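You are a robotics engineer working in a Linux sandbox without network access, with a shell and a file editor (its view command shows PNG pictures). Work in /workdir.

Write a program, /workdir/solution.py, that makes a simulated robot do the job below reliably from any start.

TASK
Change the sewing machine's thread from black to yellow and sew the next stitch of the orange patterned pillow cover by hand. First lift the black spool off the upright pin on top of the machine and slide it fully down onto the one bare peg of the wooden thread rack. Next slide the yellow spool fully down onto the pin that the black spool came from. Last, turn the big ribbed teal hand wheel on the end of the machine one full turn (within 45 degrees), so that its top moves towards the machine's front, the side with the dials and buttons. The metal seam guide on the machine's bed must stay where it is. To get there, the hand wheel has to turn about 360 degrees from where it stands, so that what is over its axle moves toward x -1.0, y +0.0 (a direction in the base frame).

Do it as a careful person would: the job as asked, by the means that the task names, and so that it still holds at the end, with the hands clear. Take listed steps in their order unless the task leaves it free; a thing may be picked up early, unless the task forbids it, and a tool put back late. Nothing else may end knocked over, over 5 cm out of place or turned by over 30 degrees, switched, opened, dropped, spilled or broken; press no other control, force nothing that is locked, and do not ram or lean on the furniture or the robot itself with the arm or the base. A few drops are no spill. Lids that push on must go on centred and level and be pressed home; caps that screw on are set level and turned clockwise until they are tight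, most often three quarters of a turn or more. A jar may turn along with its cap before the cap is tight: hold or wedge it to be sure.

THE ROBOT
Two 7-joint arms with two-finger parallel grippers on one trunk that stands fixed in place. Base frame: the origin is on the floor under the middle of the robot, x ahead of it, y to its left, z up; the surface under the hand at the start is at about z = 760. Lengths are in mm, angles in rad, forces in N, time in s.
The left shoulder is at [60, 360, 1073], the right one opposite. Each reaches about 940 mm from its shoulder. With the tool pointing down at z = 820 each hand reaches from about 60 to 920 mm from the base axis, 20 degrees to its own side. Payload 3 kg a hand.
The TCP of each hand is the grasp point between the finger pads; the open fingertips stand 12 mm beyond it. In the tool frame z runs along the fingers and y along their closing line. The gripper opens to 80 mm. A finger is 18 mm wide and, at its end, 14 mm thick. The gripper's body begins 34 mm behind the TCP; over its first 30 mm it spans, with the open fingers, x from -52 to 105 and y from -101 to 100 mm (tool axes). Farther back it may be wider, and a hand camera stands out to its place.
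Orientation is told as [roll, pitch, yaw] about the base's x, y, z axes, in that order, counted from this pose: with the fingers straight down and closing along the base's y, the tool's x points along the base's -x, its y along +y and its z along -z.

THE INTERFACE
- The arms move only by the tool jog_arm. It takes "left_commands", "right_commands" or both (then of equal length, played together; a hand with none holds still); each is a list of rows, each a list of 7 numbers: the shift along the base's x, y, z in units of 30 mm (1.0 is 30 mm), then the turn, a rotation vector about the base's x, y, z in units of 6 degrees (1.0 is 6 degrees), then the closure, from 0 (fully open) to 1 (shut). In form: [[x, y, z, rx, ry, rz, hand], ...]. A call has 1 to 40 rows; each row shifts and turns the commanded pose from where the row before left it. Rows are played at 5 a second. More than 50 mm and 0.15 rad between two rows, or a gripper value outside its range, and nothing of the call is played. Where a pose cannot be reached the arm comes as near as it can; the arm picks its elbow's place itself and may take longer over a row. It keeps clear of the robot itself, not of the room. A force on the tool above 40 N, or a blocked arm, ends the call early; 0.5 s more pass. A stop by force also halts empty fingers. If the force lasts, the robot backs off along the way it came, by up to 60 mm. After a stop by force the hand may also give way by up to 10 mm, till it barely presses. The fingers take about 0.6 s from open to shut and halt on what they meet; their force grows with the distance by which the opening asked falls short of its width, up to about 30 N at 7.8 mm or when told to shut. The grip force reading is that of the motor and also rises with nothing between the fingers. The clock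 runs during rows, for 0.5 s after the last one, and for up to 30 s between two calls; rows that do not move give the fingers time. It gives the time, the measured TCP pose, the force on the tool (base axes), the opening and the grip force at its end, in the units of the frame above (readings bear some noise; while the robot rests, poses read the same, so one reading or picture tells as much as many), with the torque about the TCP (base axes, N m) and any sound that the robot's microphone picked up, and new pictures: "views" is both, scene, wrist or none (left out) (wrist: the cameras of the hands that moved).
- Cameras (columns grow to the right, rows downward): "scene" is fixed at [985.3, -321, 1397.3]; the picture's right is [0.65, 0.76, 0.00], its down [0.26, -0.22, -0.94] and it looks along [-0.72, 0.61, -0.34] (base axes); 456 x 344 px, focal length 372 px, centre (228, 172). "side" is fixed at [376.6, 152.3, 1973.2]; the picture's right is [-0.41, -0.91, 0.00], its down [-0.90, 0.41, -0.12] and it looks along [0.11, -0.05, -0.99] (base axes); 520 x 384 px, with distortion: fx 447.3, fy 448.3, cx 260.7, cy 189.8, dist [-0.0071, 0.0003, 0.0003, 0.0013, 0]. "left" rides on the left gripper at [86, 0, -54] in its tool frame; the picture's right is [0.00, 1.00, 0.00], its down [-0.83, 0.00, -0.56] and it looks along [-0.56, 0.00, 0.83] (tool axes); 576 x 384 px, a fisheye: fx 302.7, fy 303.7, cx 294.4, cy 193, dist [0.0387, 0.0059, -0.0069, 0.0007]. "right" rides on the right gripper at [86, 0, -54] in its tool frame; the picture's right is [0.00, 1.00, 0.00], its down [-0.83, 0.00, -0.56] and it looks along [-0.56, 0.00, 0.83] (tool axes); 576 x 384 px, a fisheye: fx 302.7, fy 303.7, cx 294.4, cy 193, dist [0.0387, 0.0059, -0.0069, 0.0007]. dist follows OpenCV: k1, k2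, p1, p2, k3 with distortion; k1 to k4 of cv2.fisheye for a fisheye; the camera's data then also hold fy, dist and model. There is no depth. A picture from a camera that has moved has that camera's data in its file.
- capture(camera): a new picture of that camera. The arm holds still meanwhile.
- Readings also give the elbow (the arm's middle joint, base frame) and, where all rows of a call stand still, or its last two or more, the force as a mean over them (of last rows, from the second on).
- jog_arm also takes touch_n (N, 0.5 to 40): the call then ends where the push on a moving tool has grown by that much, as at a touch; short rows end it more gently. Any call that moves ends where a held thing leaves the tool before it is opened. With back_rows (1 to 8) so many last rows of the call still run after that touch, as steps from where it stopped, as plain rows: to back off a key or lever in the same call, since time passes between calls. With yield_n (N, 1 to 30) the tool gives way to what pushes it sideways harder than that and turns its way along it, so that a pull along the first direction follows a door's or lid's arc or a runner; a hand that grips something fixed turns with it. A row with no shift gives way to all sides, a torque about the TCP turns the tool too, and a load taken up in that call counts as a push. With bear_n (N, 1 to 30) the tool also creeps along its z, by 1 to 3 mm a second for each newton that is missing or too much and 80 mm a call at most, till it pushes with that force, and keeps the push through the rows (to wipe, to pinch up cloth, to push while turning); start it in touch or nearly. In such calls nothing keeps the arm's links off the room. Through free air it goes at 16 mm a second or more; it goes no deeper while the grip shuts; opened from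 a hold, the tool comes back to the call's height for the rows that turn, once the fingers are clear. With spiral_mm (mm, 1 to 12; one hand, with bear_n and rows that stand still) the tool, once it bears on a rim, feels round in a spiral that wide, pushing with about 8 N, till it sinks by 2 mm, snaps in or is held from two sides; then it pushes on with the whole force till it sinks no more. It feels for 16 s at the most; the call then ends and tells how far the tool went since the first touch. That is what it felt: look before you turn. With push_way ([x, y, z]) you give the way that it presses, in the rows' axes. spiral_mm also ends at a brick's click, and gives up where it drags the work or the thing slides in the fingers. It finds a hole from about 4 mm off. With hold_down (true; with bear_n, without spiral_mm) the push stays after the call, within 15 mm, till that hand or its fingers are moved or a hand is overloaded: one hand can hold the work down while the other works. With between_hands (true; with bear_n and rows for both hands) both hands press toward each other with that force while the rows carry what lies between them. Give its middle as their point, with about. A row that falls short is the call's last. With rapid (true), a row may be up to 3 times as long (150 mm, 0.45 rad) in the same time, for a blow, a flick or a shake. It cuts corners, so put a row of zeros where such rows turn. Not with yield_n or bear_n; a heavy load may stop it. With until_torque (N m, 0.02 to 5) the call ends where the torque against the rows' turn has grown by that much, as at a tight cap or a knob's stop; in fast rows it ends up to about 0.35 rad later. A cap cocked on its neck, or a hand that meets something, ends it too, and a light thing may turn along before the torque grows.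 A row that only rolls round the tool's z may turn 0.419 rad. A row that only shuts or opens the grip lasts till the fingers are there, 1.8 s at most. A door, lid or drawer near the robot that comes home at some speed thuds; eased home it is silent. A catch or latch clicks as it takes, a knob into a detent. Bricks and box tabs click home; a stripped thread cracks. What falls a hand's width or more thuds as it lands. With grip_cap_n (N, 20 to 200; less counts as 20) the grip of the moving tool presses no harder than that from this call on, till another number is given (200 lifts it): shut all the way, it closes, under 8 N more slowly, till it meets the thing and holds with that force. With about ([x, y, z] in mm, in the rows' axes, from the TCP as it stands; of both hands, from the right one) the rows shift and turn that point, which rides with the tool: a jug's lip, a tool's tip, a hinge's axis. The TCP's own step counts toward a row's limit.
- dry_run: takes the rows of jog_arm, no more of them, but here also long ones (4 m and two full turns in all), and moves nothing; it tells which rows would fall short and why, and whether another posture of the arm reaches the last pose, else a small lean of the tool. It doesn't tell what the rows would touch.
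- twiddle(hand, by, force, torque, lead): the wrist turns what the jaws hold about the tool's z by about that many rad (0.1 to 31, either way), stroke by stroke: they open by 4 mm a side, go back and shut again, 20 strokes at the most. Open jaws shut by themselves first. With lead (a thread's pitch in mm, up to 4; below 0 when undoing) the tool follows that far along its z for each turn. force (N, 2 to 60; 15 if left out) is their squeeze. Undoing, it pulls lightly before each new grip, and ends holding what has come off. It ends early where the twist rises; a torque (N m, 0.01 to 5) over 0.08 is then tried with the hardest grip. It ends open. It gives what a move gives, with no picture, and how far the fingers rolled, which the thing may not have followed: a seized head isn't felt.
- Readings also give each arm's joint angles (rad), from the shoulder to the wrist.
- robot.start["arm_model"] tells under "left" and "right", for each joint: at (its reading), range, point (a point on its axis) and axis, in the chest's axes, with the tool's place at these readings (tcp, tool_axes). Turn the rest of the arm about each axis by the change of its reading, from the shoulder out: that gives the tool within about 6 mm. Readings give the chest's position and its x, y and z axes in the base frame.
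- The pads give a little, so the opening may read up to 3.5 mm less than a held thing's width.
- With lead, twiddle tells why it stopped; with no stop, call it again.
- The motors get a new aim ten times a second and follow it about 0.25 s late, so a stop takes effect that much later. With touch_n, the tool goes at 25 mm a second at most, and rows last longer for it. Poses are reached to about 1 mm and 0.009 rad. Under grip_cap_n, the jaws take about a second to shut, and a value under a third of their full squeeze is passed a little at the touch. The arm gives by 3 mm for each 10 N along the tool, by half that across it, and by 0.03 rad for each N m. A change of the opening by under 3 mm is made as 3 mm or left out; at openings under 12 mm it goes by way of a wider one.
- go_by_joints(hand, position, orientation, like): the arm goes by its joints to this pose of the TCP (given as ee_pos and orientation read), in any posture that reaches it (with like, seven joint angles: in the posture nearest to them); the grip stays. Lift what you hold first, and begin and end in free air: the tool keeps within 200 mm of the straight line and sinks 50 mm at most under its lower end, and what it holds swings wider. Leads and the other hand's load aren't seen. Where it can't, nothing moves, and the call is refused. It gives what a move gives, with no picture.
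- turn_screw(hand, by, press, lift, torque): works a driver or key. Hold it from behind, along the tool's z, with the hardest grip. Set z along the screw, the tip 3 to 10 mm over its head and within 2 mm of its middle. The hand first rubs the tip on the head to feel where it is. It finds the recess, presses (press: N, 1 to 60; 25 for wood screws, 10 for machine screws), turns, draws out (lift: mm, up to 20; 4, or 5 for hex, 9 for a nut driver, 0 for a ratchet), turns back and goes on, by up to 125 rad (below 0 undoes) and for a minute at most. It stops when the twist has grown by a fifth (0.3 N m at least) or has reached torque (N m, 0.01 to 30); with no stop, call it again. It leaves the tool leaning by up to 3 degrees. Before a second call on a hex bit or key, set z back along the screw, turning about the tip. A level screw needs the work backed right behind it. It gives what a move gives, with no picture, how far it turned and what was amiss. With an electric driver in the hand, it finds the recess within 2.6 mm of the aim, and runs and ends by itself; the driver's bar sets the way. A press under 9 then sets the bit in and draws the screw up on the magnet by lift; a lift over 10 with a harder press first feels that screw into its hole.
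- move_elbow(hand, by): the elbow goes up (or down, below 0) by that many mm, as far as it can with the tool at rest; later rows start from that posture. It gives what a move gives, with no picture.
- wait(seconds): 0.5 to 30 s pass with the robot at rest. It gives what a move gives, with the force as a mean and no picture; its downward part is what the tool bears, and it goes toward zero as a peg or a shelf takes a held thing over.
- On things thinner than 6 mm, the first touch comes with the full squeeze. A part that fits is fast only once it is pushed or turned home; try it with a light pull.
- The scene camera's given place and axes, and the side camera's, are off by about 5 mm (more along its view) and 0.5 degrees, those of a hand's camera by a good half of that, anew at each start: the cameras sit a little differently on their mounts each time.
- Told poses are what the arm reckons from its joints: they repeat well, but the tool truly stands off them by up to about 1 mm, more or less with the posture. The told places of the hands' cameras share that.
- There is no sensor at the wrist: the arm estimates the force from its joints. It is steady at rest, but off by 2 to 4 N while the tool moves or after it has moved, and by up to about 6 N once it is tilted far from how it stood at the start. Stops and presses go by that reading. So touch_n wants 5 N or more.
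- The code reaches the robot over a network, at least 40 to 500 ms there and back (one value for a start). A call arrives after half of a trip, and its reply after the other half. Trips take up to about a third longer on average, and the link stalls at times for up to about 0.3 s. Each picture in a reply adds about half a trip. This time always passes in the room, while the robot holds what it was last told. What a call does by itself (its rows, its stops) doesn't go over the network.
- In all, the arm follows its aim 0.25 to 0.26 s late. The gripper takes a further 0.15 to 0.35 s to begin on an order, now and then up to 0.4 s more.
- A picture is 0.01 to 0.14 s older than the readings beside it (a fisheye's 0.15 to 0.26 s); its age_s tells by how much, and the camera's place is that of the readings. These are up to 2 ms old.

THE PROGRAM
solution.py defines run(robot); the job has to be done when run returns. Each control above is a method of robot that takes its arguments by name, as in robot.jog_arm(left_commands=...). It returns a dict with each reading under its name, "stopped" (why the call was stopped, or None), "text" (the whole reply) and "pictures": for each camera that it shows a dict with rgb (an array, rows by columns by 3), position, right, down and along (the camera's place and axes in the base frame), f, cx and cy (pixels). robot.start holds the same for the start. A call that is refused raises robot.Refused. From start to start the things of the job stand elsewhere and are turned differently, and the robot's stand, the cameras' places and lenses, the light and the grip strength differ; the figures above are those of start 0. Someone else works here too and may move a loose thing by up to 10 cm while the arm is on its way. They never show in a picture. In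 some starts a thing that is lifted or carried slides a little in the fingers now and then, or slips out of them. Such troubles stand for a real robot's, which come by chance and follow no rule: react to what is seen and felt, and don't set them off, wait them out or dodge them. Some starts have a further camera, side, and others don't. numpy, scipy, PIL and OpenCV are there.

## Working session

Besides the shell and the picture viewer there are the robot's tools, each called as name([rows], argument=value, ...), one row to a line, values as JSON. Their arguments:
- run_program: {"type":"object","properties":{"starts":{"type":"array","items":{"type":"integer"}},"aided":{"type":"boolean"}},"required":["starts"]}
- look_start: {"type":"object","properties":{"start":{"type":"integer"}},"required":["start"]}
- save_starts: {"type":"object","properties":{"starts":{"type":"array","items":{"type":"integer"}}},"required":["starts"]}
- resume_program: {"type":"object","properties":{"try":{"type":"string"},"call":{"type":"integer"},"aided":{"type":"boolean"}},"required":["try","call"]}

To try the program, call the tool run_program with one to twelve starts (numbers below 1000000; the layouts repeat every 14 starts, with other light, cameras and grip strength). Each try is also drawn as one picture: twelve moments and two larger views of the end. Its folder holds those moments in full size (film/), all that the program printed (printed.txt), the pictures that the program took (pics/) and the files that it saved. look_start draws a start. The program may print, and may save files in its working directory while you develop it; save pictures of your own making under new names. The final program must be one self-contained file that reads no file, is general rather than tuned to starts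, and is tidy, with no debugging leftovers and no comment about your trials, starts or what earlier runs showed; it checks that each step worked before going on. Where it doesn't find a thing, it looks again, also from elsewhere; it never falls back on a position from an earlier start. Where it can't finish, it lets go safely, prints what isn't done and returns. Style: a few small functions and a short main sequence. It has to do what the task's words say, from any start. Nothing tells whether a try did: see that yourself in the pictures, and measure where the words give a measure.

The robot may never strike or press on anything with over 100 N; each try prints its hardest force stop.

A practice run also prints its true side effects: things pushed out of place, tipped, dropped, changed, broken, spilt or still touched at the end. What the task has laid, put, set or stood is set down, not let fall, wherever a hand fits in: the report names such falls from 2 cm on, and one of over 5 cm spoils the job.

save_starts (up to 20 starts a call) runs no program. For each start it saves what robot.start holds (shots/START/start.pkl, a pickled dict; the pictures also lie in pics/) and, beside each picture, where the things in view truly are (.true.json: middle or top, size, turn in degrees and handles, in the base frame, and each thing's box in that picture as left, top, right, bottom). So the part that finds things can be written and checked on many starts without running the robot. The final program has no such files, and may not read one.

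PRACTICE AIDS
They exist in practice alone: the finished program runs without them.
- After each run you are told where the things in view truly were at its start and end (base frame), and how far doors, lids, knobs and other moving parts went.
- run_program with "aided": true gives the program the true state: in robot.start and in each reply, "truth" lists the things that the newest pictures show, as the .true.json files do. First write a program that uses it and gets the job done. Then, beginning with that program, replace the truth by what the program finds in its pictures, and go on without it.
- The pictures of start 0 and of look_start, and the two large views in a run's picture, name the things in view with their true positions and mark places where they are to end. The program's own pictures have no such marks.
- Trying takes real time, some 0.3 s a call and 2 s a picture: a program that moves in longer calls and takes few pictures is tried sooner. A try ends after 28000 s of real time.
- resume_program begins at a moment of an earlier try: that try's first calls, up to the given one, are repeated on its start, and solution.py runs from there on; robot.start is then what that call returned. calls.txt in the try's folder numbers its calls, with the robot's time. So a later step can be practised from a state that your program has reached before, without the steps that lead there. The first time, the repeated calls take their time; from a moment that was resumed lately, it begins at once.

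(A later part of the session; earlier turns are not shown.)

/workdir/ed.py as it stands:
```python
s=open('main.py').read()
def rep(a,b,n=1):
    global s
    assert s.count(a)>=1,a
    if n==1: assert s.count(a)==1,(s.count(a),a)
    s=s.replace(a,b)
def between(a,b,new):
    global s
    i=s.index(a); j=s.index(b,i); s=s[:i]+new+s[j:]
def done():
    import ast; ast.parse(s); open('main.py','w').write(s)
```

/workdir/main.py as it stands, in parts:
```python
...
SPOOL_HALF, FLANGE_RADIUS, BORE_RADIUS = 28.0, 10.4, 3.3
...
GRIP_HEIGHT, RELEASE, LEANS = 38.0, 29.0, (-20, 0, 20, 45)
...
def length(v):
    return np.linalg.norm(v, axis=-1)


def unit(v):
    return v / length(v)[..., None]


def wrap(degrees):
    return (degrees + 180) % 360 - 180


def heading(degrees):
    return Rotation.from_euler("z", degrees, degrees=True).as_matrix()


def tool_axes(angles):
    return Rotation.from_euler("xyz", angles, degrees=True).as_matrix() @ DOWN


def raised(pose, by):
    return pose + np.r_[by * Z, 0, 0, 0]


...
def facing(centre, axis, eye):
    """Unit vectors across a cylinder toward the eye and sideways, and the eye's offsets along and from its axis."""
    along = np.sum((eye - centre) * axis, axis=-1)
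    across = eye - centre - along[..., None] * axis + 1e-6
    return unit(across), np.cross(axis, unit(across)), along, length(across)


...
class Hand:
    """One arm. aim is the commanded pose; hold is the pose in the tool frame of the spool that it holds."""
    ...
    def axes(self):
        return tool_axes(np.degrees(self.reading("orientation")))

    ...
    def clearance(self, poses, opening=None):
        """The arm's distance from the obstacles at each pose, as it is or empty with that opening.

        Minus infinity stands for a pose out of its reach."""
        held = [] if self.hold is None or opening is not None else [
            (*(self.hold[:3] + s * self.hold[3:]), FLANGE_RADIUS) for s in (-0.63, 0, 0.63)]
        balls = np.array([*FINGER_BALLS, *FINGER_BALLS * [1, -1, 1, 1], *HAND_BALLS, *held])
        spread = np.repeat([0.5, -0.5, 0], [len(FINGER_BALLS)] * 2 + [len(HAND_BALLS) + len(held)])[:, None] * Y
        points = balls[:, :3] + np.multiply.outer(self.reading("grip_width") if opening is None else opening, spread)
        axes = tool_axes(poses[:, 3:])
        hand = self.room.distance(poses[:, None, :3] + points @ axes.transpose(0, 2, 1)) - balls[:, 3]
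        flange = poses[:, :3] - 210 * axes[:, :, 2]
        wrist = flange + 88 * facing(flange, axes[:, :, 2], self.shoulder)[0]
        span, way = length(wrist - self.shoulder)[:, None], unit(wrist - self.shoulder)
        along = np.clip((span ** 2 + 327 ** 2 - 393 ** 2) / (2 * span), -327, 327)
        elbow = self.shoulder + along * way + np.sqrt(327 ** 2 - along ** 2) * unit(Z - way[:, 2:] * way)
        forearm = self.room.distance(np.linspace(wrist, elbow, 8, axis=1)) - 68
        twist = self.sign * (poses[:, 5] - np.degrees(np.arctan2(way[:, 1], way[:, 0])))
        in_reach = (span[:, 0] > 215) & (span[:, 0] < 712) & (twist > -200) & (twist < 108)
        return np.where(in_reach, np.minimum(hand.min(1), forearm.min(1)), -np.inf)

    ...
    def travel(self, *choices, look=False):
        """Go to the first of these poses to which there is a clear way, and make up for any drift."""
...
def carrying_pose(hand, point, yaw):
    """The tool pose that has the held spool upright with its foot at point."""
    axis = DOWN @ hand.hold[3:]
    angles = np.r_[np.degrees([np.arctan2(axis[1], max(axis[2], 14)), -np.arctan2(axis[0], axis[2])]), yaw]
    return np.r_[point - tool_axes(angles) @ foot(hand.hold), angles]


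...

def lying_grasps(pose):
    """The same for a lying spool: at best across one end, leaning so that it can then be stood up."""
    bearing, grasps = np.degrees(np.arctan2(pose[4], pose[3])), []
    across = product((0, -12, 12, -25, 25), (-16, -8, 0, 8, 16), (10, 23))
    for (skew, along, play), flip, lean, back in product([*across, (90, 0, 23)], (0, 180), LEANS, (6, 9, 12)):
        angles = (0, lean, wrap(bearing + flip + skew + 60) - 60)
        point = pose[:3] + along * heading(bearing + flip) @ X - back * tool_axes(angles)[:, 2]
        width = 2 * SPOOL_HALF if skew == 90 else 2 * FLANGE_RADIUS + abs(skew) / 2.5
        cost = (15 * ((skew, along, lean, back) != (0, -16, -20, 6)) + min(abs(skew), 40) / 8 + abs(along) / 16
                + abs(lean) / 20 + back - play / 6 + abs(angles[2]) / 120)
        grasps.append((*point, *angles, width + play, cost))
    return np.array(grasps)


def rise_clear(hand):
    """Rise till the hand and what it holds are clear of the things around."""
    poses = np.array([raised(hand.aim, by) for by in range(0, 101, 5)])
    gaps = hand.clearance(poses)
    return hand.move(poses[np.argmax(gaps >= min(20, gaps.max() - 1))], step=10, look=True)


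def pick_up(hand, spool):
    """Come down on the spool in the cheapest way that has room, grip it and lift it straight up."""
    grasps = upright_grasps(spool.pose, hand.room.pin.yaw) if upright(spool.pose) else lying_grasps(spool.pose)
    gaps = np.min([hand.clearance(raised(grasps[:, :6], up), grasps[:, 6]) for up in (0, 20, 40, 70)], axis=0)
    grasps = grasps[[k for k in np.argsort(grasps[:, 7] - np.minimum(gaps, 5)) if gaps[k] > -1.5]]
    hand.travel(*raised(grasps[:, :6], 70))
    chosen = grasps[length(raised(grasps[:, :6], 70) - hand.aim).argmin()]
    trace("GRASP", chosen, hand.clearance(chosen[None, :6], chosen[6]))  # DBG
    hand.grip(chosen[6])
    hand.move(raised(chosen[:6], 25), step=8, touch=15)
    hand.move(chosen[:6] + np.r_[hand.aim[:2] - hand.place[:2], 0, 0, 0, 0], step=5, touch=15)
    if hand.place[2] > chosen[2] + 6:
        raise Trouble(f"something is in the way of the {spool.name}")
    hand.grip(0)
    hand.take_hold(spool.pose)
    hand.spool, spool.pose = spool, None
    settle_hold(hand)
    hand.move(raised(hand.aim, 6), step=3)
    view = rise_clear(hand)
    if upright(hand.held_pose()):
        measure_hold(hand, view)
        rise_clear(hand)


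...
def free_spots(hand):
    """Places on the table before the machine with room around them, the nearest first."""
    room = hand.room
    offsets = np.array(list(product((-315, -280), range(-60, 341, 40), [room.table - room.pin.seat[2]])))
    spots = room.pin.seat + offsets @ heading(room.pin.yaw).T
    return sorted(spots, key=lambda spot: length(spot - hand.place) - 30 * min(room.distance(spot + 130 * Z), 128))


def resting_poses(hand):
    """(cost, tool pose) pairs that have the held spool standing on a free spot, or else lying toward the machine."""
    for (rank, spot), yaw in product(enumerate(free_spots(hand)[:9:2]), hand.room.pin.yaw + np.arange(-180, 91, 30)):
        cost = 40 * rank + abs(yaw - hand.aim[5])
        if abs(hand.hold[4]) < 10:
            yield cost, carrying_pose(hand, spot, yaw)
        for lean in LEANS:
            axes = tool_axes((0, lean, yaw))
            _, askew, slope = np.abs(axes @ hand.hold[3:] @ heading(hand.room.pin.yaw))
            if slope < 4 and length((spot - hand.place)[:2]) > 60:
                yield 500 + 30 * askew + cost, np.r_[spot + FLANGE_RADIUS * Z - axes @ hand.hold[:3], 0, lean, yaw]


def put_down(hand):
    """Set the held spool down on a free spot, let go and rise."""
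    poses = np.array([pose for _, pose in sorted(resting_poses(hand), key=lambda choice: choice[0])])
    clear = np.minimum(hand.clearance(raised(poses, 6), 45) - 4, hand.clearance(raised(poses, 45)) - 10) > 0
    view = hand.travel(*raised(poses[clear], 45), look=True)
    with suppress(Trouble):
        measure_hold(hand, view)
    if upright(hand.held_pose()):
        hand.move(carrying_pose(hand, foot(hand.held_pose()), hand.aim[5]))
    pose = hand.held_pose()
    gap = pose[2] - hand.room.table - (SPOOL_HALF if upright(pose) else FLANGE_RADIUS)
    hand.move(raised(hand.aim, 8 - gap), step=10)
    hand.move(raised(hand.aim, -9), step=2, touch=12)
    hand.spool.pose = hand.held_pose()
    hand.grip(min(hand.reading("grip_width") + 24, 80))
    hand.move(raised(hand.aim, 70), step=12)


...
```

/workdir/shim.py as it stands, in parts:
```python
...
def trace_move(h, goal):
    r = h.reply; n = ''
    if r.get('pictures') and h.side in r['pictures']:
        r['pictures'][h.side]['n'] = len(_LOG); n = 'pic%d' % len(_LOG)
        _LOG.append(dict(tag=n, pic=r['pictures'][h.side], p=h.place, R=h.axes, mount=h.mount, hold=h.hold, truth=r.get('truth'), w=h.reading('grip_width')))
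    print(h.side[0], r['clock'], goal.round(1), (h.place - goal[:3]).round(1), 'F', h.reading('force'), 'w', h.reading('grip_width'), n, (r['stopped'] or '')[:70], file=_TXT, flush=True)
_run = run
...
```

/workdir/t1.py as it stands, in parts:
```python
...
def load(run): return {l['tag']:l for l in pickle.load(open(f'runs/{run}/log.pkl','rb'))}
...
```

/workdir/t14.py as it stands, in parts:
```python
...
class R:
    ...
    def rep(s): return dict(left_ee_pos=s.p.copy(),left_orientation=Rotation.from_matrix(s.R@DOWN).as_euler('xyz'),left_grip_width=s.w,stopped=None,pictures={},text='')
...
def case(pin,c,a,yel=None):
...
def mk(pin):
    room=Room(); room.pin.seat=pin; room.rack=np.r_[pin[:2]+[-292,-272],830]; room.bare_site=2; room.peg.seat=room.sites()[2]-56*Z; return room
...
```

resume_program(try="010_start3", call=107)

```text
start 3: the program ran to its end; ended at 180 s after 14 calls; force stops 1, the hardest at 40 N; side effects: none; picture: runs/011_start3/film.png
truly, at the start (base frame, mm): thread spool middle [722.0, 322.0, 1082.0], turned -90.0 degrees; middle front peg of the thread rack top [406.0, 50.0, 773.0], turned -90.0 degrees; thread spool middle [530.0, 295.0, 788.0], turned -80.0 degrees; spool pin top [722.0, 322.0, 1054.0], turned -90.0 degrees; hand wheel middle [708.0, 190.0, 1006.0], turned to 0.0 degrees (shut 0.0, open 360.0); magnetic seam guide middle [708.0, 476.0, 846.0], turned -90.0 degrees; winder spindle middle [692.0, 254.0, 1062.0], turned to -0.0 degrees (shut 0.0, open 360.0); stitch pattern dial middle [651.0, 260.0, 1008.0], turned to -60.0 degrees (shut -60.0, open 60.0); speed slider middle [654.0, 402.0, 982.0], slid to 0.0 (shut 0.0, open 48.0); carrying handle middle [735.0, 415.0, 1060.0],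 turned to -0.0 degrees (shut 0.0, open 90.0); reverse button middle [658.0, 446.0, 981.0], slid to -0.0 (shut 0.0, open 4.0); sew button middle [658.0, 476.0, 981.0], slid to -0.0 (shut 0.0, open 4.0); thread tension dial middle [651.0, 545.0, 1008.0], turned to 0.0 degrees (shut -80.0, open 80.0); stitch length dial middle [652.0, 260.0, 916.0], turned to -30.0 degrees (shut -90.0, open 90.0)
truly, at the end (base frame, mm): thread spool middle [407.0, 375.0, 770.0], turned 91.0 degrees; middle front peg of the thread rack top [406.0, 50.0, 773.0], turned -90.0 degrees; thread spool middle [530.0, 295.0, 788.0], turned -80.0 degrees; spool pin top [722.0, 322.0, 1054.0], turned -90.0 degrees; hand wheel middle [708.0, 190.0, 1006.0], turned to 0.4 degrees (shut 0.0, open 360.0); magnetic seam guide middle [708.0, 476.0, 846.0], turned -90.0 degrees; thread spool middle [406.0, 154.0, 802.0], turned -90.0 degrees; thread spool middle [454.0, 154.0, 802.0], turned -90.0 degrees; accessory flap middle [601.0, 492.0, 804.0], turned to -0.0 degrees (shut 0.0, open 88.0); thread spool middle [406.0, 102.0, 802.0], turned -90.0 degrees; thread spool middle [454.0, 102.0, 802.0], turned -90.0 degrees; stitch length dial middle [652.0, 260.0, 916.0], turned to -30.0 degrees (shut -90.0, open 90.0); speed slider middle [654.0, 402.0, 982.0], slid to 0.0 (shut 0.0, open 48.0); reverse button middle [658.0, 446.0, 981.0], slid to -0.0 (shut 0.0, open 4.0); sewing machine middle [683.0, 388.0, 931.0], turned -90.0 degrees; sew button middle [658.0, 476.0, 981.0], slid to -0.0 (shut 0.0, open 4.0)
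truly, parts that move: hand wheel turns from 0 (shut) to 360 (open) degrees: 0 at the start, 0 to 0.4 on the way, 0.4 at the end; winder spindle turns from 0 (shut) to 360 (open) degrees: -0 at the start, -0 to -0 on the way, -0 at the end; stitch pattern dial turns from -60 (shut) to 60 (open) degrees: -60 at the start, -60 to -60 on the way, -60 at the end; speed slider slides from 0 (shut) to 48 (open) mm: 0 at the start, 0 to 0 on the way, 0 at the end; carrying handle turns from 0 (shut) to 90 (open) degrees: -0 at the start, -0 to -0 on the way, -0 at the end; reverse button slides from 0 (shut) to 4 (open) mm: -0 at the start, -0 to -0 on the way, -0 at the end; sew button slides from 0 (shut) to 4 (open) mm: -0 at the start, -0 to -0 on the way, -0 at the end; thread tension dial turns from -80 (shut) to 80 (open) degrees: 0 at the start, 0 to 0 on the way, 0 at the end
 5, 6 at its end (1 is at the shoulder); short by 111.0 mm and 0.0 rad; another posture of the arm reaches the last pose)
[array([ 400.,  374., 1000.,    0.,    0.,    0.])] [181.21] -> left hand would fall short: row 1 (row 1: joint 5, 6 at its end (1 is at the shoulder); short by 124.0 mm and 0.035 rad; another posture of the arm reaches the last pose)
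[array([ 424.,  374.,  846.,    0.,  -20., -178.])] [58.33] -> left hand would fall short: row 3, 4, 5, 6, 7 (row 3: joint 6, 7 at its end (1 is at the shoulder); short by 2.0 mm and 0.14 rad; another posture of the arm reaches the last pose)
[array([ 424.,  374.,  846.,    0.,    0., -178.])] [74.] -> left hand would fall short: row 3, 4, 5, 6 (row 3: joint 6, 7 at its end (1 is at the shoulder); short by 5.0 mm and 0.454 rad; another posture of the arm reaches the last pose)
[array([ 424.,  374.,  846.,    0.,    0., -120.])] [74.] -> left hand would fall short: row 3, 4, 5 (row 3: joint 6, 7 at its end (1 is at the shoulder); short by 4.0 mm and 0.122 rad; another posture of the arm reaches the last pose)
[array([388., 374., 846.,   0., -20.,   2.])] [-inf] -> every row is in reach
[array([388., 374., 800.,   0., -20.,   2.])] [-inf] -> every row is in reach
[array([406., 374., 846.,   0., -20.,  90.])] [71.65] -> every row is in reach
[array([406., 374., 846.,   0., -20., -90.])] [71.65] -> left hand would fall short: row 4 (row 4: joint 6, 7 at its end (1 is at the shoulder); short by 2.0 mm and 0.367 rad; another posture of the arm reaches the last pose)
[array([406., 374., 846.,   0.,  70.,  90.])] [49.91] -> left hand would fall short: row 1, 2, 3, 4, 5, 6 (row 1: joint 5, 6 at its end (1 is at the shoulder); short by 2.0 mm and 0.244 rad; another posture of the arm reaches the last pose)
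[array([406., 374., 846.,   0.,  70., -90.])] [34.68] -> left hand would fall short: row 1, 2, 3, 4, 5, 6 (row 1: joint 5, 6 at its end (1 is at the shoulder); short by 2.0 mm and 0.244 rad; another posture of the arm reaches the last pose)
[array([ 406.,  374.,  846.,    0.,   70., -180.])] [-inf] -> left hand would fall short: row 1, 2, 3, 4, 5, 6, 9 (row 1: joint 5, 6 at its end (1 is at the shoulder); short by 1.0 mm and 0.244 rad; another posture of the arm reaches the last pose)
[array([406., 374., 846.,   0.,  70.,   0.])] [-58.92] -> left hand would fall short: row 1, 2, 3 (row 1: joint 5, 6 at its end (1 is at the shoulder); short by 3.0 mm and 0.384 rad; another posture of the arm reaches the last pose)
```

```bash
cd /workdir && head -5 runs/011_start3/printed.txt | cut -c1-900; python - <<'E'
import pickle
for i in (0,3,6):
    s=pickle.load(open(f'shots/{i}/start.pkl','rb'))
    print(s['left_joint angles'], s['right_joint angles'], s['left_ee_pos'])
print(s['arm_model']['right'])
E
```

```text
keys ['left_ee_pos', 'left_orientation', 'left_force', 'left_mean force', 'left_moment', 'left_grip_width', 'left_finger_force', 'left_joint angles', 'left_elbow', "left joints allow a turn about the tool's z of"]
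[399.   373.8  854.2    0.     0.11   1.09] [-0.66, 0.349, 0.74, 2.374, 2.688, -0.553, -2.681] [224.7, 417.0, 1349.1]
[array([ 300.,  600., 1250.,    0.,    0.,    0.])] [380.18] -> left hand would fall short: row 1, 2, 3, 4 (row 1: joint 5, 6 at its end (1 is at the shoulder); short by 87.0 mm and 0.017 rad; another posture of the arm reaches the last pose)
[array([ 400.,  374., 1250.,    0.,    0.,    0.]), array([ 300.,  600., 1250.,    0.,    0.,    0.])] [302.54 380.18] -> left hand would fall short: row 1, 2, 3, 4, 5 (row 1: joint 5, 6 at its end (1 is at the shoulder); short by 111.0 mm and 0.0 rad; another posture of the arm reaches the last pose)
[array([ 400.,  374., 1000.,    0.,    0.,    0.])] [181.21] -> left hand would fall short: row 1 (row 1: joint 5, 6 at its end (1 is at the shoulder); short by 124.0 mm and 0.035 rad; another posture of the arm reaches the last pose)
[0.049, -0.187, -0.063, 1.456, -0.012, 1.873, -0.016] [0.553, -0.047, 0.089, 1.522, 0.003, 1.665, 0.642] [512.4, 372.1, 1384.7]
[0.017, -0.511, 0.068, 1.998, 0.033, 1.655, 0.08] [0.51, -0.04, 0.098, 1.386, 0.003, 1.796, 0.607] [439.5, 315.9, 1295.8]
[-0.063, -0.243, -0.035, 1.691, -0.009, 1.691, -0.099] [0.354, 0.066, 0.086, 1.41, -0.005, 1.663, 0.44] [521.1, 408.9, 1320.6]
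{'at': [0.35448, 0.06615, 0.085, 1.41075, -0.00489, 1.66382, 0.43912], 'range': [[-2.86234, 2.86234], [-1.72788, 1.72788], [-2.86234, 2.86234], [0.10472, 3.03687], [-2.86234, 2.86234], [-0.57596, 3.12414], [-3.64774, 2.07694]], 'point': [[60.0, -360.0, 0.0], [60.0, -360.0, 0.0], [79.6, -352.7, 315.3], [154.1, -317.7, 309.9], [493.3, -159.0, 428.1], [493.3, -159.0, 428.1], [573.1, -121.5, 321.2]], 'axis': [[0.0, 0.0, 1.0], [-0.3472, 0.9378, 0.0], [0.062, 0.0229, 0.9978], [-0.4253, 0.905, 0.0056], [0.9013, 0.423, 0.094], [-0.4249, 0.9052, 0.0007], [0.0006, 0.0011, -1.0]], 'slides': [False, False, False, False, False, False, False], 'tcp': [573.1, -121.4, 221.2], 'tool_axes': [[-1.0, 0.0002, -0.0006], [0.0002, 1.0, 0.0011], [0.0006, 0.0011, -1.0]]}
```

```bash
cd /workdir && cat > t18.py <<'E'
import glob,re
exec(open('main.py').read())
np.set_printoptions(precision=0,suppress=True,linewidth=200)
S=np.array([60,360,1073.])
def bend(poses):
    t=tool_axes(poses[:,3:])[:,:,2]; flange=poses[:,:3]-210*t
    wrist=flange+88*facing(flange,t,S)[0]
    span,way=length(wrist-S)[:,None],unit(wrist-S)
    along=np.clip((span**2+327**2-393**2)/(2*span),-327,327)
    elbow=S+along*way+np.sqrt(327**2-along**2)*unit(Z-way[:,2:]*way)
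    return facing(flange,t,elbow)[3],span[:,0],elbow
if __name__=='__main__':
  for f in sorted(glob.glob('runs/0*/out.txt')):
    P=[];T=[]
    for l in open(f):
        m=re.match(r'l ([\d.]+) \[([^\]]*)\]',l)
        if m: P.append(np.array(m[2].split(),float)); T.append(float(m[1]))
    if len(P)<3 or len(P[0])!=6: continue
    P=np.array(P); b,s,e=bend(P); k=np.argsort(b); out=[]
    for i in k:
        if all(length(P[i]-P[j])>40 for j in out): out.append(i)
        if len(out)==2: break
    print(f[5:-8],' | '.join('%.0fs %s d=%.0f span=%.0f'%(T[i],P[i],b[i],s[i]) for i in out))
E
python t18.py
```

```text
007_start0 150s [438. 178. 798.   0.   0.  15.] d=263 span=338 | 119s [306.  50. 810.   0.   0.   0.] d=266 span=314
008_start101 124s [529. 298. 799.   0.   0.   0.] d=292 span=390 | 89s [406.  51. 812.   0.   0.   0.] d=298 span=379
008_start102 128s [465. 312. 798.   0.   0.   0.] d=257 span=327 | 89s [356.   0. 809.   0.   0.  -0.] d=298 span=383
008_start103 133s [442. 227. 798.   0. -10.  -1.] d=157 span=294 | 275s [380. 256. 796.  -0.  -9.  30.] d=158 span=240
008_start104 39s [400. -36. 975.   0.   0.  50.] d=426 span=449 | 21s [ 330.  440. 1240.    0.   10.    0.] d=446 span=451
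008_start105 216s [429. 205. 803.  -0. -11.   0.] d=152 span=287 | 144s [489. 250. 800.   0. -10.  -1.] d=179 span=331
008_start106 26s [363.  73. 942.   0.   0. -55.] d=394 span=339 | 18s [361.  32. 942.   0.   0.  50.] d=396 span=366
008_start107 131s [430. 370. 798.   0.   0.   1.] d=237 span=290 | 91s [356.  -1. 811.   0.  -0.   0.] d=297 span=382
008_start108 114s [483. 436. 798.   0.   0.   1.] d=269 span=348 | 80s [356.  -0. 810.   0.   0.   0.] d=299 span=383
008_start109 282s [431. 298. 795.   0.  -1.   0.] d=225 span=292 | 124s [428. 515. 795.   0.   0.   1.] d=249 span=318
008_start110 140s [475. 298. 799.   0.   0.  -0.] d=264 span=338 | 99s [355.   1. 811.  -0.   0.  -0.] d=298 span=381
008_start111 124s [470. 306. 799.   0.   0.  -0.] d=261 span=332 | 86s [355. -49. 811.  -0.  -0.  -0.] d=314 span=419
008_start113 46s [401.  42. 975.   0.   0. -55.] d=419 span=394 | 36s [ 358.    2. 1008.    0.    0.    0.] d=437 span=404
009_start1 163s [550. 206. 775.   0. -20.  10.] d=141 span=388 | 152s [534. 245. 846.   0. -20.  -0.] d=150 span=340
009_start10 156s [383.  99. 854.   0.   0.  -0.] d=316 span=327 | 269s [383.  29. 854.   0.   0.  -0.] d=332 span=375
009_start11 170s [427. 513. 799.   0.   0.   0.] d=253 span=316 | 127s [357.  50. 811.   0.   0.   0.] d=283 span=346
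009_start12 293s [431. 252. 789.   0. -20. -21.] d=15 span=259 | 284s [486. 245. 781.   0. -20. -21.] d=43 span=313
009_start2 165s [481. 173. 799.   0.   0.   0.] d=285 span=378 | 120s [356. -50. 810.  -0.  -0.   0.] d=314 span=420
009_start3 80s [583. 403. 950.   0. -20.   0.] d=263 span=373 | 71s [583. 469. 950.   0. -20.   0.] d=270 span=383
009_start4 275s [431. 252. 799.   0.   0.  -0.] d=247 span=305 | 230s [444. 248. 776.   0. -20.  64.] d=253 span=321
009_start5 172s [442. 227. 797.   0.  -5.   1.] d=207 span=309 | 96s [414.  94. 797.   0.   0.   1.] d=274 span=361
009_start6 102s [425.  44. 853.   0.   0.   0.] d=338 span=395 | 100s [425. -26. 853.   0.   0.   0.] d=357 span=444
009_start7 210s [489. 248. 799.   0.  -5.   0.] d=229 span=345 | 203s [489. 248. 859.   0.  -5.   0.] d=289 span=338
009_start8 94s [414. 116. 868.   0.   0.   0.] d=333 span=342 | 77s [358.  85. 887.   0.  -0.  -0.] d=345 span=318
009_start9 264s [432. 371. 797.   0.   0.  -1.] d=237 span=292 | 107s [362.  27. 810.   0.   0. -91.] d=289 span=366
010_start10 119s [530. 377. 949.   0. -20.   0.] d=250 span=319 | 139s [530. 453. 949.   0. -20.   0.] d=257 span=329
010_start12 204s [403. 255. 781.   0. -20.   8.] d=77 span=243 | 193s [403. 255. 845.   0. -20.   8.] d=123 span=218
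010_start3 123s [406. 296. 821.   0. -20.   1.] d=46 span=216 | 128s [406. 296. 774.   0. -20.   1.] d=55 span=238
010_start6 246s [495. 392. 798.   0.   0.   0.] d=272 span=354 | 145s [413.  10. 812.   0.   0.  45.] d=314 span=412
```

```bash
cd /workdir && python - <<'E'
exec(open('ed.py').read())
rep('''        in_reach = (span[:, 0] > 215) & (span[:, 0] < 712) & (twist > -200) & (twist < 108)
''','''        bent = facing(flange, axes[:, :, 2], elbow)[3] > 135  # With the tool in line with the forearm, the wrist flips.
        in_reach = bent & (span[:, 0] > 215) & (span[:, 0] < 712) & (twist > -200) & (twist < 108)
''')
done()
E
cat > t19.py <<'E'
import sys
sys.argv=['x','0','0']
exec(open('t14.py').read().split("if __name__")[0])
for px in (622,672,722):
  for py in (272,):
    pin=np.array([px,py,1054.]); room=mk(pin); hand=Hand(R([450,200,1240]),'left',room)
    for dx in (-315,-280,-245):
        print(px,py,dx)
        rows={}
        for dy in range(-60,341,40):
            c=np.r_[px+dx,py+dy,770.4]
            for yaw in (0,45,90,-45,-90,-135,-180):
                ang=(0,-20,yaw); pt=c-16*heading(yaw)@X-6*tool_axes(ang)[:,2]
                g=min(hand.clearance(raised(np.r_[pt,ang][None],up),44)[0] for up in (0,20,40,70))
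                rows.setdefault('grasp %4d'%yaw,[]).append('+' if g>-1.5 else '.')
            hand.hold=np.array([-19,0,12,26.4,0,-9.3])
            for yaw in (0,45,90,-45,-90,-135,-180):
                p=carrying_pose(hand,np.r_[c[:2],760],yaw)[None]
                g=min(hand.clearance(raised(p,6),45)[0]-4,hand.clearance(raised(p,45))[0]-10)
                rows.setdefault('stand %4d'%yaw,[]).append('+' if g>0 else '.')
            hand.hold=None
        print('   '+'  '.join(k+' '+''.join(v) for k,v in rows.items() if k[0]=='g'))
        print('   '+'  '.join(k+' '+''.join(v) for k,v in rows.items() if k[0]=='s'))
E
python t19.py
```

```text
622 272 -315
   grasp    0 ..........+  grasp   45 ...........  grasp   90 ...........  grasp  -45 .........++  grasp  -90 ......+++++  grasp -135 +++++++++++  grasp -180 .++++++....
   stand    0 ...........  stand   45 .....++++++  stand   90 .++++++++++  stand  -45 ..+........  stand  -90 ....+++....  stand -135 ...........  stand -180 ...........
622 272 -280
   grasp    0 ...........  grasp   45 ...........  grasp   90 .........++  grasp  -45 ........+++  grasp  -90 .....++++++  grasp -135 +++++++++++  grasp -180 .+++++++...
   stand    0 ...........  stand   45 ........+++  stand   90 +++++++++++  stand  -45 ...........  stand  -90 ...++++++++  stand -135 ...........  stand -180 ...........
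622 272 -245
   grasp    0 ...........  grasp   45 .+.........  grasp   90 ....+++++++  grasp  -45 .......++++  grasp  -90 +++++++++++  grasp -135 +++++++++++  grasp -180 ...........
   stand    0 ...........  stand   45 .........++  stand   90 +++++++++++  stand  -45 ...........  stand  -90 ...++++++++  stand -135 ..+.......+  stand -180 ...........
672 272 -315
   grasp    0 ...........  grasp   45 ...........  grasp   90 ....+...+++  grasp  -45 .......++++  grasp  -90 +..++++++++  grasp -135 +++++++++++  grasp -180 .+++++++...
   stand    0 ...........  stand   45 .....++++++  stand   90 +++++++++++  stand  -45 ..+........  stand  -90 ....+++++++  stand -135 ..........+  stand -180 ...........
672 272 -280
   grasp    0 ...........  grasp   45 .+.........  grasp   90 ....+++++++  grasp  -45 ......+++++  grasp  -90 +++++++++++  grasp -135 +++++++++++  grasp -180 .+++++++...
   stand    0 ...........  stand   45 ........+++  stand   90 +++++++++++  stand  -45 ...........  stand  -90 ...++++++++  stand -135 ..+......++  stand -180 ...........
672 272 -245
   grasp    0 ...........  grasp   45 .+++.......  grasp   90 ...++++++++  grasp  -45 ....+++++++  grasp  -90 +++++++++++  grasp -135 +++++++++++  grasp -180 ...........
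   stand    0 ...........  stand   45 .........++  stand   90 +++++++++++  stand  -45 ...........  stand  -90 ...++++++++  stand -135 ..+++..++++  stand -180 ...........
722 272 -315
   grasp    0 ...........  grasp   45 .+++.......  grasp   90 ....+++++++  grasp  -45 .....++++++  grasp  -90 +++++++++++  grasp -135 +++++++++++  grasp -180 .+++++++...
   stand    0 ...........  stand   45 .....++++++  stand   90 +++++++++++  stand  -45 ..+........  stand  -90 ....+++++++  stand -135 ..++.....++  stand -180 ...........
722 272 -280
   grasp    0 ...........  grasp   45 .++++......  grasp   90 ...++++++++  grasp  -45 ....+++++++  grasp  -90 +++++++++++  grasp -135 +++++++++++  grasp -180 .++++++++..
   stand    0 ...........  stand   45 ........+++  stand   90 +++++++++++  stand  -45 ...........  stand  -90 ...++++++++  stand -135 ..+++++++++  stand -180 .+++++++...
722 272 -245
   grasp    0 ...........  grasp   45 .++++......  grasp   90 ...++++++++  grasp  -45 ...++++++++  grasp  -90 +++++++++++  grasp -135 +++++++++++  grasp -180 ...........
   stand    0 ...........  stand   45 .........++  stand   90 +++++++++++  stand  -45 ...........  stand  -90 ...++++++++  stand -135 ..+++++++++  stand -180 .+++++++...
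```

```bash
cd /workdir && python - <<'E'
exec(open('ed.py').read())
between('def lying_grasps(pose):','def rise_clear','''def lying_grasp(pose, flip, skew=0, along=-16, lean=-20, back=6):
    """A tool pose for taking a lying spool; as preset, across one end and leaning so that it can then be stood up."""
    bearing = np.degrees(np.arctan2(pose[4], pose[3])) + flip
    angles = (0, lean, wrap(bearing + skew + 60) - 60)
    return np.r_[pose[:3] + along * heading(bearing) @ X - back * tool_axes(angles)[:, 2], angles]


def lying_grasps(pose):
    """Rows of (tool pose, opening, cost) for taking a lying spool."""
    grasps, across = [], product((0, -12, 12, -25, 25), (-16, -8, 0, 8, 16), (10, 23))
    for (skew, along, play), flip, lean, back in product([*across, (90, 0, 23)], (0, 180), LEANS, (6, 9, 12)):
        grasp = lying_grasp(pose, flip, skew, along, lean, back)
        width = 2 * SPOOL_HALF if skew == 90 else 2 * FLANGE_RADIUS + abs(skew) / 2.5
        cost = (15 * ((skew, along, lean, back) != (0, -16, -20, 6)) + min(abs(skew), 40) / 8 + abs(along) / 16
                + abs(lean) / 20 + back - play / 6 + abs(grasp[5]) / 120)
        grasps.append((*grasp, width + play, cost))
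    return np.array(grasps)


def approach_gaps(hand, grasps, opening):
    """The least clearance on the way down to each of these tool poses."""
    return np.min([hand.clearance(raised(grasps, up), opening) for up in (0, 20, 40, 70)], axis=0)


''')
rep('''    gaps = np.min([hand.clearance(raised(grasps[:, :6], up), grasps[:, 6]) for up in (0, 20, 40, 70)], axis=0)
''','''    gaps = approach_gaps(hand, grasps[:, :6], grasps[:, 6])
''')
rep("product((-315, -280), range(-60, 341, 40)","product((-315, -280, -245), range(-60, 341, 50)")
between('def resting_poses(hand):','    view = hand.travel(*raised(poses[clear], 45)','''def resting_choices(hand):
    """(cost, tool pose, grasp to follow) for standing the held spool on a free spot, or else for laying it there."""
    machine_yaw = hand.room.pin.yaw
    for (rank, spot), yaw in product(enumerate(free_spots(hand)), machine_yaw + np.arange(-180, 91, 45)):
        cost = 20 * rank + abs(yaw - hand.aim[5]) / 4
        if abs(hand.hold[4]) < 10:
            yield cost, carrying_pose(hand, spot, yaw), np.r_[spot + GRIP_HEIGHT * Z, 0, 0, machine_yaw]
        for lean, flip in product(LEANS, (0, 180)):
            axes = tool_axes((0, lean, yaw))
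            lying = np.r_[spot + FLANGE_RADIUS * Z, axes @ hand.hold[3:]]
            if abs(lying[5]) < 4 and length((spot - hand.place)[:2]) > 60:
                yield 1000 + cost, np.r_[lying[:3] - axes @ hand.hold[:3], 0, lean, yaw], lying_grasp(lying, flip)


def put_down(hand):
    """Set the held spool down where it can be taken well, let go and rise."""
    choices = np.array([choice[1:] for choice in sorted(resting_choices(hand), key=lambda choice: choice[0])])
    poses, grasps = choices.reshape(-1, 2, 6).transpose(1, 0, 2)
    clear = ((hand.clearance(raised(poses, 6), 45) > 4) & (hand.clearance(raised(poses, 45)) > 10)
             & (approach_gaps(hand, grasps, 44) > 0))
''')
done()
E
sed -i "s/print(h.side\[0\], r\['clock'\], goal.round(1), (h.place - goal\[:3\]).round(1), 'F', h.reading('force'),/print(h.side[0], r['clock'], goal.round(1), (h.place - goal[:3]).round(1), 'F', h.reading('force'), 'q', np.array(r.get(h.side + '_joint angles', [0] * 7))[4:].round(1),/" shim.py; grep -n "'q'" shim.py | cut -c1-80
(timeout 560 python t14.py 2 26 2>&1 | cut -c1-220 > /tmp/a.txt) & (timeout 560 python t14.py 0 22 2>&1 | cut -c1-220 > /tmp/b.txt); wait; cat /tmp/a.txt /tmp/b.txt
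```

```text
18:    print(h.side[0], r['clock'], goal.round(1), (h.place - goal[:3]).round(1)
[722. 222.] [ -62. -354.  770.] 108 ['[  0. -20. -72.  44.   5.] gap 1.7']  [-315.   40.  787.    0.    0.   28.] DONE 7s
[622. 322.] [-299.   53.  770.] 101 ['[  0.  20. -54.  54.  23.] gap 1.7']  [-315.  140.  769.   28.   -0.   -0.] [-280.  190.  787.   -0.   -0.   28.] DONE 13s
[722. 322.] [-376. -392.  770.] 126 ['[  0. -20. -29.  54.  22.] gap 1.7']  [-315.  -10.  787.    0.   -0.   28.] DONE 7s
[622. 222.] [ -53. -348.  770.]  81 ['[  0. -20. -99.  44.   5.] gap 1.7']  [-245.  240.  787.   -0.    0.   28.] DONE 9s
[672. 272.] [-90.  -6. 850.] 111 []  FAIL the left arm has no clear way held=False 4s
[722. 272.] [-414. -206.  770.]   2 ['[  0. -20.   2.  44.   4.] gap 1.7']  [-315.  -10.  787.    0.    0.   28.] DONE 7s
[722. 322.] [-328.  -15.  770.] 139 ['[  0.   0. -41.  44.  18.] gap 4.4']  [-315.   90.  769.  -20.   20.    0.] [-315.   90.  787.   -0.   -0.   28.] DONE 12s
[622. 222.] [-161.   31.  770.] 125 []  FAIL the left arm has no clear way held=False 4s
[722. 222.] [-352.  -47.  770.] 122 ['[  0.   0. -58.  44.  18.] gap 4.4']  [-280.  -10.  769.  -20.   20.    0.] [-280.  -10.  787.    0.    0.   28.] DONE 17s
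[722. 222.] [-230.   10.  770.] 178 ['[ 0.  0. -2. 44. 17.] gap 4.4']  [-245.   90.  769.  -20.  -20.    0.] [-245.   90.  787.    0.    0.   28.] DONE 13s
[622. 272.] [-156. -106.  770.]  42 ['[  0. -20.  54.  49.  21.] gap 1.7']  [-245.   90.  787.    0.    0.   28.] DONE 8s
[622. 272.] [-188. -114.  770.] 119 ['[   0.   20. -151.   79.   24.] gap 1.6']  [-315.  -10.  769.   20.  -20.   -0.] [-245.  140.  787.   -0.    0.   28.] DONE 18s
[722. 272.] [-307. -104.  770.]  40 ['[   0.  -20. -140.   44.    5.] gap 1.7']  [-315.   40.  787.   -0.    0.   28.] DONE 7s
[672. 322.] [-389. -196.  770.] 130 ['[  0.   0. -50.  44.  19.] gap 4.4']  [-315.  140.  769.   -0.   28.    0.] [-315.  140.  787.   -0.    0.   28.] DONE 14s
[672. 322.] [ -62.  241. 1064.] 147 ['[  0. -20. -33.  44.   4.] gap 4.8']  [-245.  240.  787.   -0.   -0.   28.] DONE 7s
[672. 222.] [-130. -259.  770.] 145 ['[  0. -20. -35.  44.   4.] gap 1.7']  [-245.  -10.  787.   -0.   -0.   28.] DONE 8s
[722. 222.] [ -99. -342.  770.] 157 ['[  0. -20. -23.  44.   4.] gap 1.7']  [-245.  -10.  787.    0.   -0.   28.] DONE 7s
[622. 222.] [-181.   67.  770.]  23 ['[ 0.  0. 23. 44. 18.] gap 4.4']  [-245.  140.  769.   20.   20.    0.] [-245.  190.  787.   -0.    0.   28.] DONE 14s
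[622. 222.] [-164. -274.  770.]  98 ['[  0.   0. -57.  54.  21.] gap 4.4']  [-245.  -10.  769.  -20.   20.    0.] [-245.  290.  787.    0.    0.   28.] DONE 20s
[722. 222.] [-172. -278.  770.]   9 ['[   0.  -20. -171.   44.    6.] gap 1.7']  [-245.  -10.  787.    0.   -0.   28.] DONE 7s
[722. 322.] [-399.   53.  770.] 159 ['[   0.  -20. -201.   44.    6.] gap 1.7']  [-315.  190.  787.   -0.    0.   28.] DONE 12s
[672. 222.] [-135. -352.  770.]  35 ['[  0. -20.  35.  44.   4.] gap 1.7']  [-315.  -10.  787.   -0.    0.   28.] DONE 8s
[722. 222.] [ -72. -391.  770.]   3 ['[  0. -20.   3.  44.   4.] gap 1.7']  [-280.  -10.  787.    0.    0.   28.] DONE 7s
[672. 222.] [-169. -416.  770.] 138 ['[  0.   0. -42.  44.  19.] gap 4.4']  [-245.  -10.  769.  -20.   20.    0.] [-245.   40.  787.   -0.    0.   28.] DONE 15s
[672. 322.] [-124. -221.  770.] 166 ['[ 0.  0. 11. 54. 21.] gap 4.4']  [-280.   40.  769.  -28.   -0.    0.] [-280.   40.  787.    0.    0.   28.] DONE 15s
[672. 222.] [-168. -110.  770.]  75 ['[   0.   20. -105.   44.   20.] gap 1.7']  [-245.  -10.  769.  -20.  -20.    0.] [-245.  -10.  787.   -0.   -0.   28.] DONE 13s
[722. 272.] [-296. -262.  784.] 116 ['[  0.   0. -52.  49.  26.] gap 0.0']  [-280.  -10.  769.   -0.   28.    0.] [-280.  -10.  787.    0.    0.   28.] DONE 13s
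[672. 272.] [-288. -207.  784.]  71 ['[  0.   0. -97.  49.  26.] gap 0.0']  [-280.  -10.  769.    0.   28.    0.] [-280.   40.  787.    0.    0.   28.] DONE 13s
[672. 322.] [-252. -241.  786.]   6 ['[   0.  -20. -174.   44.    6.] gap 6.4']  [-280.   90.  787.    0.    0.   28.] DONE 8s
[672. 272.] [-236.  -19.  770.]  64 ['[  0. -20.  64.  44.   5.] gap 1.3']  [-245.  -10.  787.    0.    0.   28.] DONE 6s
[722. 272.] [-320.   29.  770.]  15 ['[   0.  -20. -165.   44.    6.] gap 1.7']  [-280.   40.  787.    0.    0.   28.] DONE 9s
[722. 222.] [ -34. -378.  770.]  61 ['[ 0. 20. 73. 49. 20.] gap 1.7']  FAIL the left arm has no clear way held=True 31s
[722. 322.] [-289.   64.  770.]  36 ['[ 0.  0. 36. 44. 17.] gap 4.4']  [-280.  140.  769.   20.   20.    0.] [-280.  140.  787.   -0.   -0.   28.] DONE 12s
[672. 222.] [-303.  -32.  770.]  80 ['[   0.  -20. -100.   44.    5.] gap 1.7']  [-315.   40.  787.   -0.   -0.   28.] DONE 7s
[722. 322.] [ -11. -372.  770.] 151 ['[  0. -20. -29.  44.   4.] gap 1.7']  [-245.  140.  787.    0.   -0.   28.] DONE 8s
[672. 222.] [-365. -212.  770.] 106 ['[  0. -20.  16.  79.  23.] gap -1.2']  [-315.  -10.  769.   -0.   28.    0.] [-280.   40.  769.   -0.   28.    0.] [-280.   40.  787.    0.    0.   28.] 24s
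[622. 222.] [  -5. -329.  770.] 156 ['[  0. -20. -24.  44.   4.] gap 1.7']  [-245.  190.  787.    0.   -0.   28.] DONE 8s
[672. 272.] [-417.  136.  770.] 176 ['[ 0. 45. -4. 44. 19.] gap -0.2']  [-315.  140.  769.   20.   20.    0.] [-315.  190.  787.   -0.    0.   28.] DONE 13s
[672. 322.] [-124. -280.  770.] 104 ['[  0. -20. -76.  44.   5.] gap 1.7']  [-245.  -10.  787.   -0.    0.   28.] DONE 8s
[622. 222.] [ -17. -328.  770.]  13 ['[  0. -20.  13.  44.   4.] gap 1.7']  [-245.  290.  787.    0.   -0.   28.] DONE 10s
[722. 322.] [-197.  149.  770.]  17 ['[ 0.  0. 17. 44. 17.] gap 4.4']  [-245.  190.  769.   20.   20.    0.] [-245.  190.  787.   -0.   -0.   28.] DONE 13s
[672. 322.] [ -62.   14. 1064.] 118 ['[  0. -20. -62.  44.   5.] gap 1.7']  [-245.  140.  787.    0.   -0.   28.] DONE 7s
[672. 272.] [ -34. -357.  770.] 128 ['[  0. -20. -52.  44.   5.] gap 1.7']  [-315.  -10.  787.    0.    0.   28.] DONE 7s
[672. 322.] [ -69. -258.  770.]  65 ['[  0. -20.  65.  44.   5.] gap 1.7']  [-315.  140.  787.   -0.   -0.   28.] DONE 8s
[672. 222.] [-388.  -77.  770.]  77 ['[   0.    0. -103.   44.   18.] gap 4.4']  [-315.  -10.  769.   -0.   28.    0.] [-315.  240.  787.    0.   -0.   28.] DONE 13s
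[672. 322.] [-107.  -10.  850.] 149 ['[  0. -20.  -6.  54.  22.] gap -0.7']  FAIL the left arm has no clear way held=True 28s
[622. 272.] [-343.   66.  770.]  65 ['[ 0. 45. 65. 44. 20.] gap -0.2']  [-315.  -10.  769.   20.   20.   -0.] [-315.  290.  787.   -0.   -0.   28.] DONE 13s
[622. 272.] [-195. -403.  770.]  29 ['[   0.  -20. -151.   44.    5.] gap 1.7']  [-245.  240.  787.    0.    0.   28.] DONE 8s
[622. 272.] [-151. -367.  770.]  44 ['[   0.  -20. -136.   44.    5.] gap 1.7']  [-245.  140.  787.   -0.    0.   28.] DONE 8s
[672. 322.] [-210. -236.  770.]  13 ['[   0.  -20. -167.   44.    6.] gap 1.7']  [-280.  190.  787.   -0.   -0.   28.] DONE 10s
[672. 272.] [   9. -343.  770.]  81 ['[  0.   0. -99.  44.  18.] gap 4.4']  [-280.   90.  769.    0.   28.    0.] [-280.   90.  787.    0.   -0.   28.] DONE 13s
[672. 322.] [-248.  -84.  770.] 148 ['[  0.   0. -57.  54.  22.] gap 4.4']  [-245.  -10.  769.    0.   28.    0.] [-245.   40.  787.    0.   -0.   28.] DONE 13s
```

```bash
cd /workdir && cat > t15.py <<'E'
import sys
sys.argv=['x','0','0']
exec(open('t14.py').read().split("if __name__")[0])
_w=Hand.way_to
def w(s,g):
    r=_w(s,g)
    if s.hold is not None:
        P=s.between([raised(s.aim,1150-s.aim[2]),raised(g,1150-g[2]),g],15.); c=s.clearance(P); k=c.argmin()
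        print('   from',s.aim,'to',g,'OK' if r else 'no','gaps',c[0].round(1),c[-1].round(1),'worst',P[k],c[k],'n inf',np.isinf(c).sum(),'of',len(c))
    return r
Hand.way_to=w
case(np.array([722,222,1054.]),np.array([688,-156,770.4]),61)
case(np.array([672,322,1054.]),np.array([565,312,850.4]),149)
E
python t15.py 2>&1 | cut -c1-230
```

```text
   from [ 689. -154.  797.    0.   20.   73.] to [477. 214. 821.   0.  20.  90.] no gaps 21.0 23.3 worst [ 689. -154. 1018.    0.   20.   73.] -inf n inf 12 of 76
   from [ 689. -154.  797.    0.   20.   73.] to [478. 213. 821.   0.  20.  45.] no gaps 21.0 26.6 worst [ 689. -154. 1018.    0.   20.   73.] -inf n inf 13 of 76
   from [ 689. -154.  797.    0.   20.   73.] to [442. 214. 821.   0.  20.  90.] OK gaps 21.0 45.0 worst [ 689. -154. 1018.    0.   20.   73.] -inf n inf 12 of 77
   from [442. 230. 801.   0. -20. -90.] to [ 436.  212.  851.    0.   70. -180.] OK gaps 25.0 45.0 worst [ 437.  213. 1150.    0.   66. -176.] -inf n inf 19 of 70
[722. 222.] [ -34. -378.  770.]  61 ['[ 0. 20. 73. 49. 20.] gap 1.7']  [-280.  -10.  769.   -0.   28.    0.] [-280.  -10.  787.    0.   -0.   28.] DONE 17s
   from [549. 320. 862.   0. -20.  -6.] to [427. 318. 850.   0.  70.  90.] no gaps -0.5 20.6 worst [549. 320. 891.   0. -20.  -6.] -7.6501764334739395 n inf 0 of 67
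   from [549. 320. 862.   0. -20.  -6.] to [427. 368. 850.   0.  70.  90.] no gaps -0.5 20.6 worst [549. 320. 891.   0. -20.  -6.] -7.6501764334739395 n inf 0 of 67
   from [549. 320. 862.   0. -20.  -6.] to [ 423.  358.  850.    0.   70. -135.] no gaps -0.5 42.9 worst [ 423.  358. 1136.    0.   70. -135.] -inf n inf 19 of 72
   from [549. 320. 862.   0. -20.  -6.] to [427. 406. 850.   0.  70. -90.] no gaps -0.5 20.6 worst [549. 320. 891.   0. -20.  -6.] -7.6501764334739395 n inf 0 of 66
   from [549. 320. 862.   0. -20.  -6.] to [427. 418. 850.   0.  70.  90.] no gaps -0.5 20.6 worst [549. 320. 891.   0. -20.  -6.] -7.6501764334739395 n inf 0 of 67
   from [549. 320. 862.   0. -20.  -6.] to [392. 318. 850.   0.  70.  90.] no gaps -0.5 45.0 worst [549. 320. 891.   0. -20.  -6.] -7.6501764334739395 n inf 0 of 67
   from [549. 320. 862.   0. -20.  -6.] to [392. 368. 850.   0.  70.  90.] no gaps -0.5 45.0 worst [549. 320. 891.   0. -20.  -6.] -7.6501764334739395 n inf 0 of 67
   from [549. 320. 862.   0. -20.  -6.] to [392. 406. 850.   0.  70. -90.] no gaps -0.5 45.0 worst [549. 320. 891.   0. -20.  -6.] -7.6501764334739395 n inf 0 of 66
   from [549. 320. 862.   0. -20.  -6.] to [392. 418. 850.   0.  70.  90.] no gaps -0.5 45.0 worst [549. 320. 891.   0. -20.  -6.] -7.6501764334739395 n inf 0 of 67
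   from [549. 320. 862.   0. -20.  -6.] to [427. 456. 850.   0.  70. -90.] no gaps -0.5 20.6 worst [549. 320. 891.   0. -20.  -6.] -7.6501764334739395 n inf 0 of 66
   from [549. 320. 862.   0. -20.  -6.] to [427. 468. 850.   0.  70.  90.] no gaps -0.5 20.6 worst [549. 320. 891.   0. -20.  -6.] -7.6501764334739395 n inf 0 of 67
   from [549. 320. 862.   0. -20.  -6.] to [392. 456. 850.   0.  70. -90.] no gaps -0.5 45.0 worst [549. 320. 891.   0. -20.  -6.] -7.6501764334739395 n inf 0 of 66
[672. 322.] [-107.  -10.  850.] 149 ['[  0. -20.  -6.  54.  22.] gap -0.5']  FAIL the left arm has no clear way held=True 25s
```

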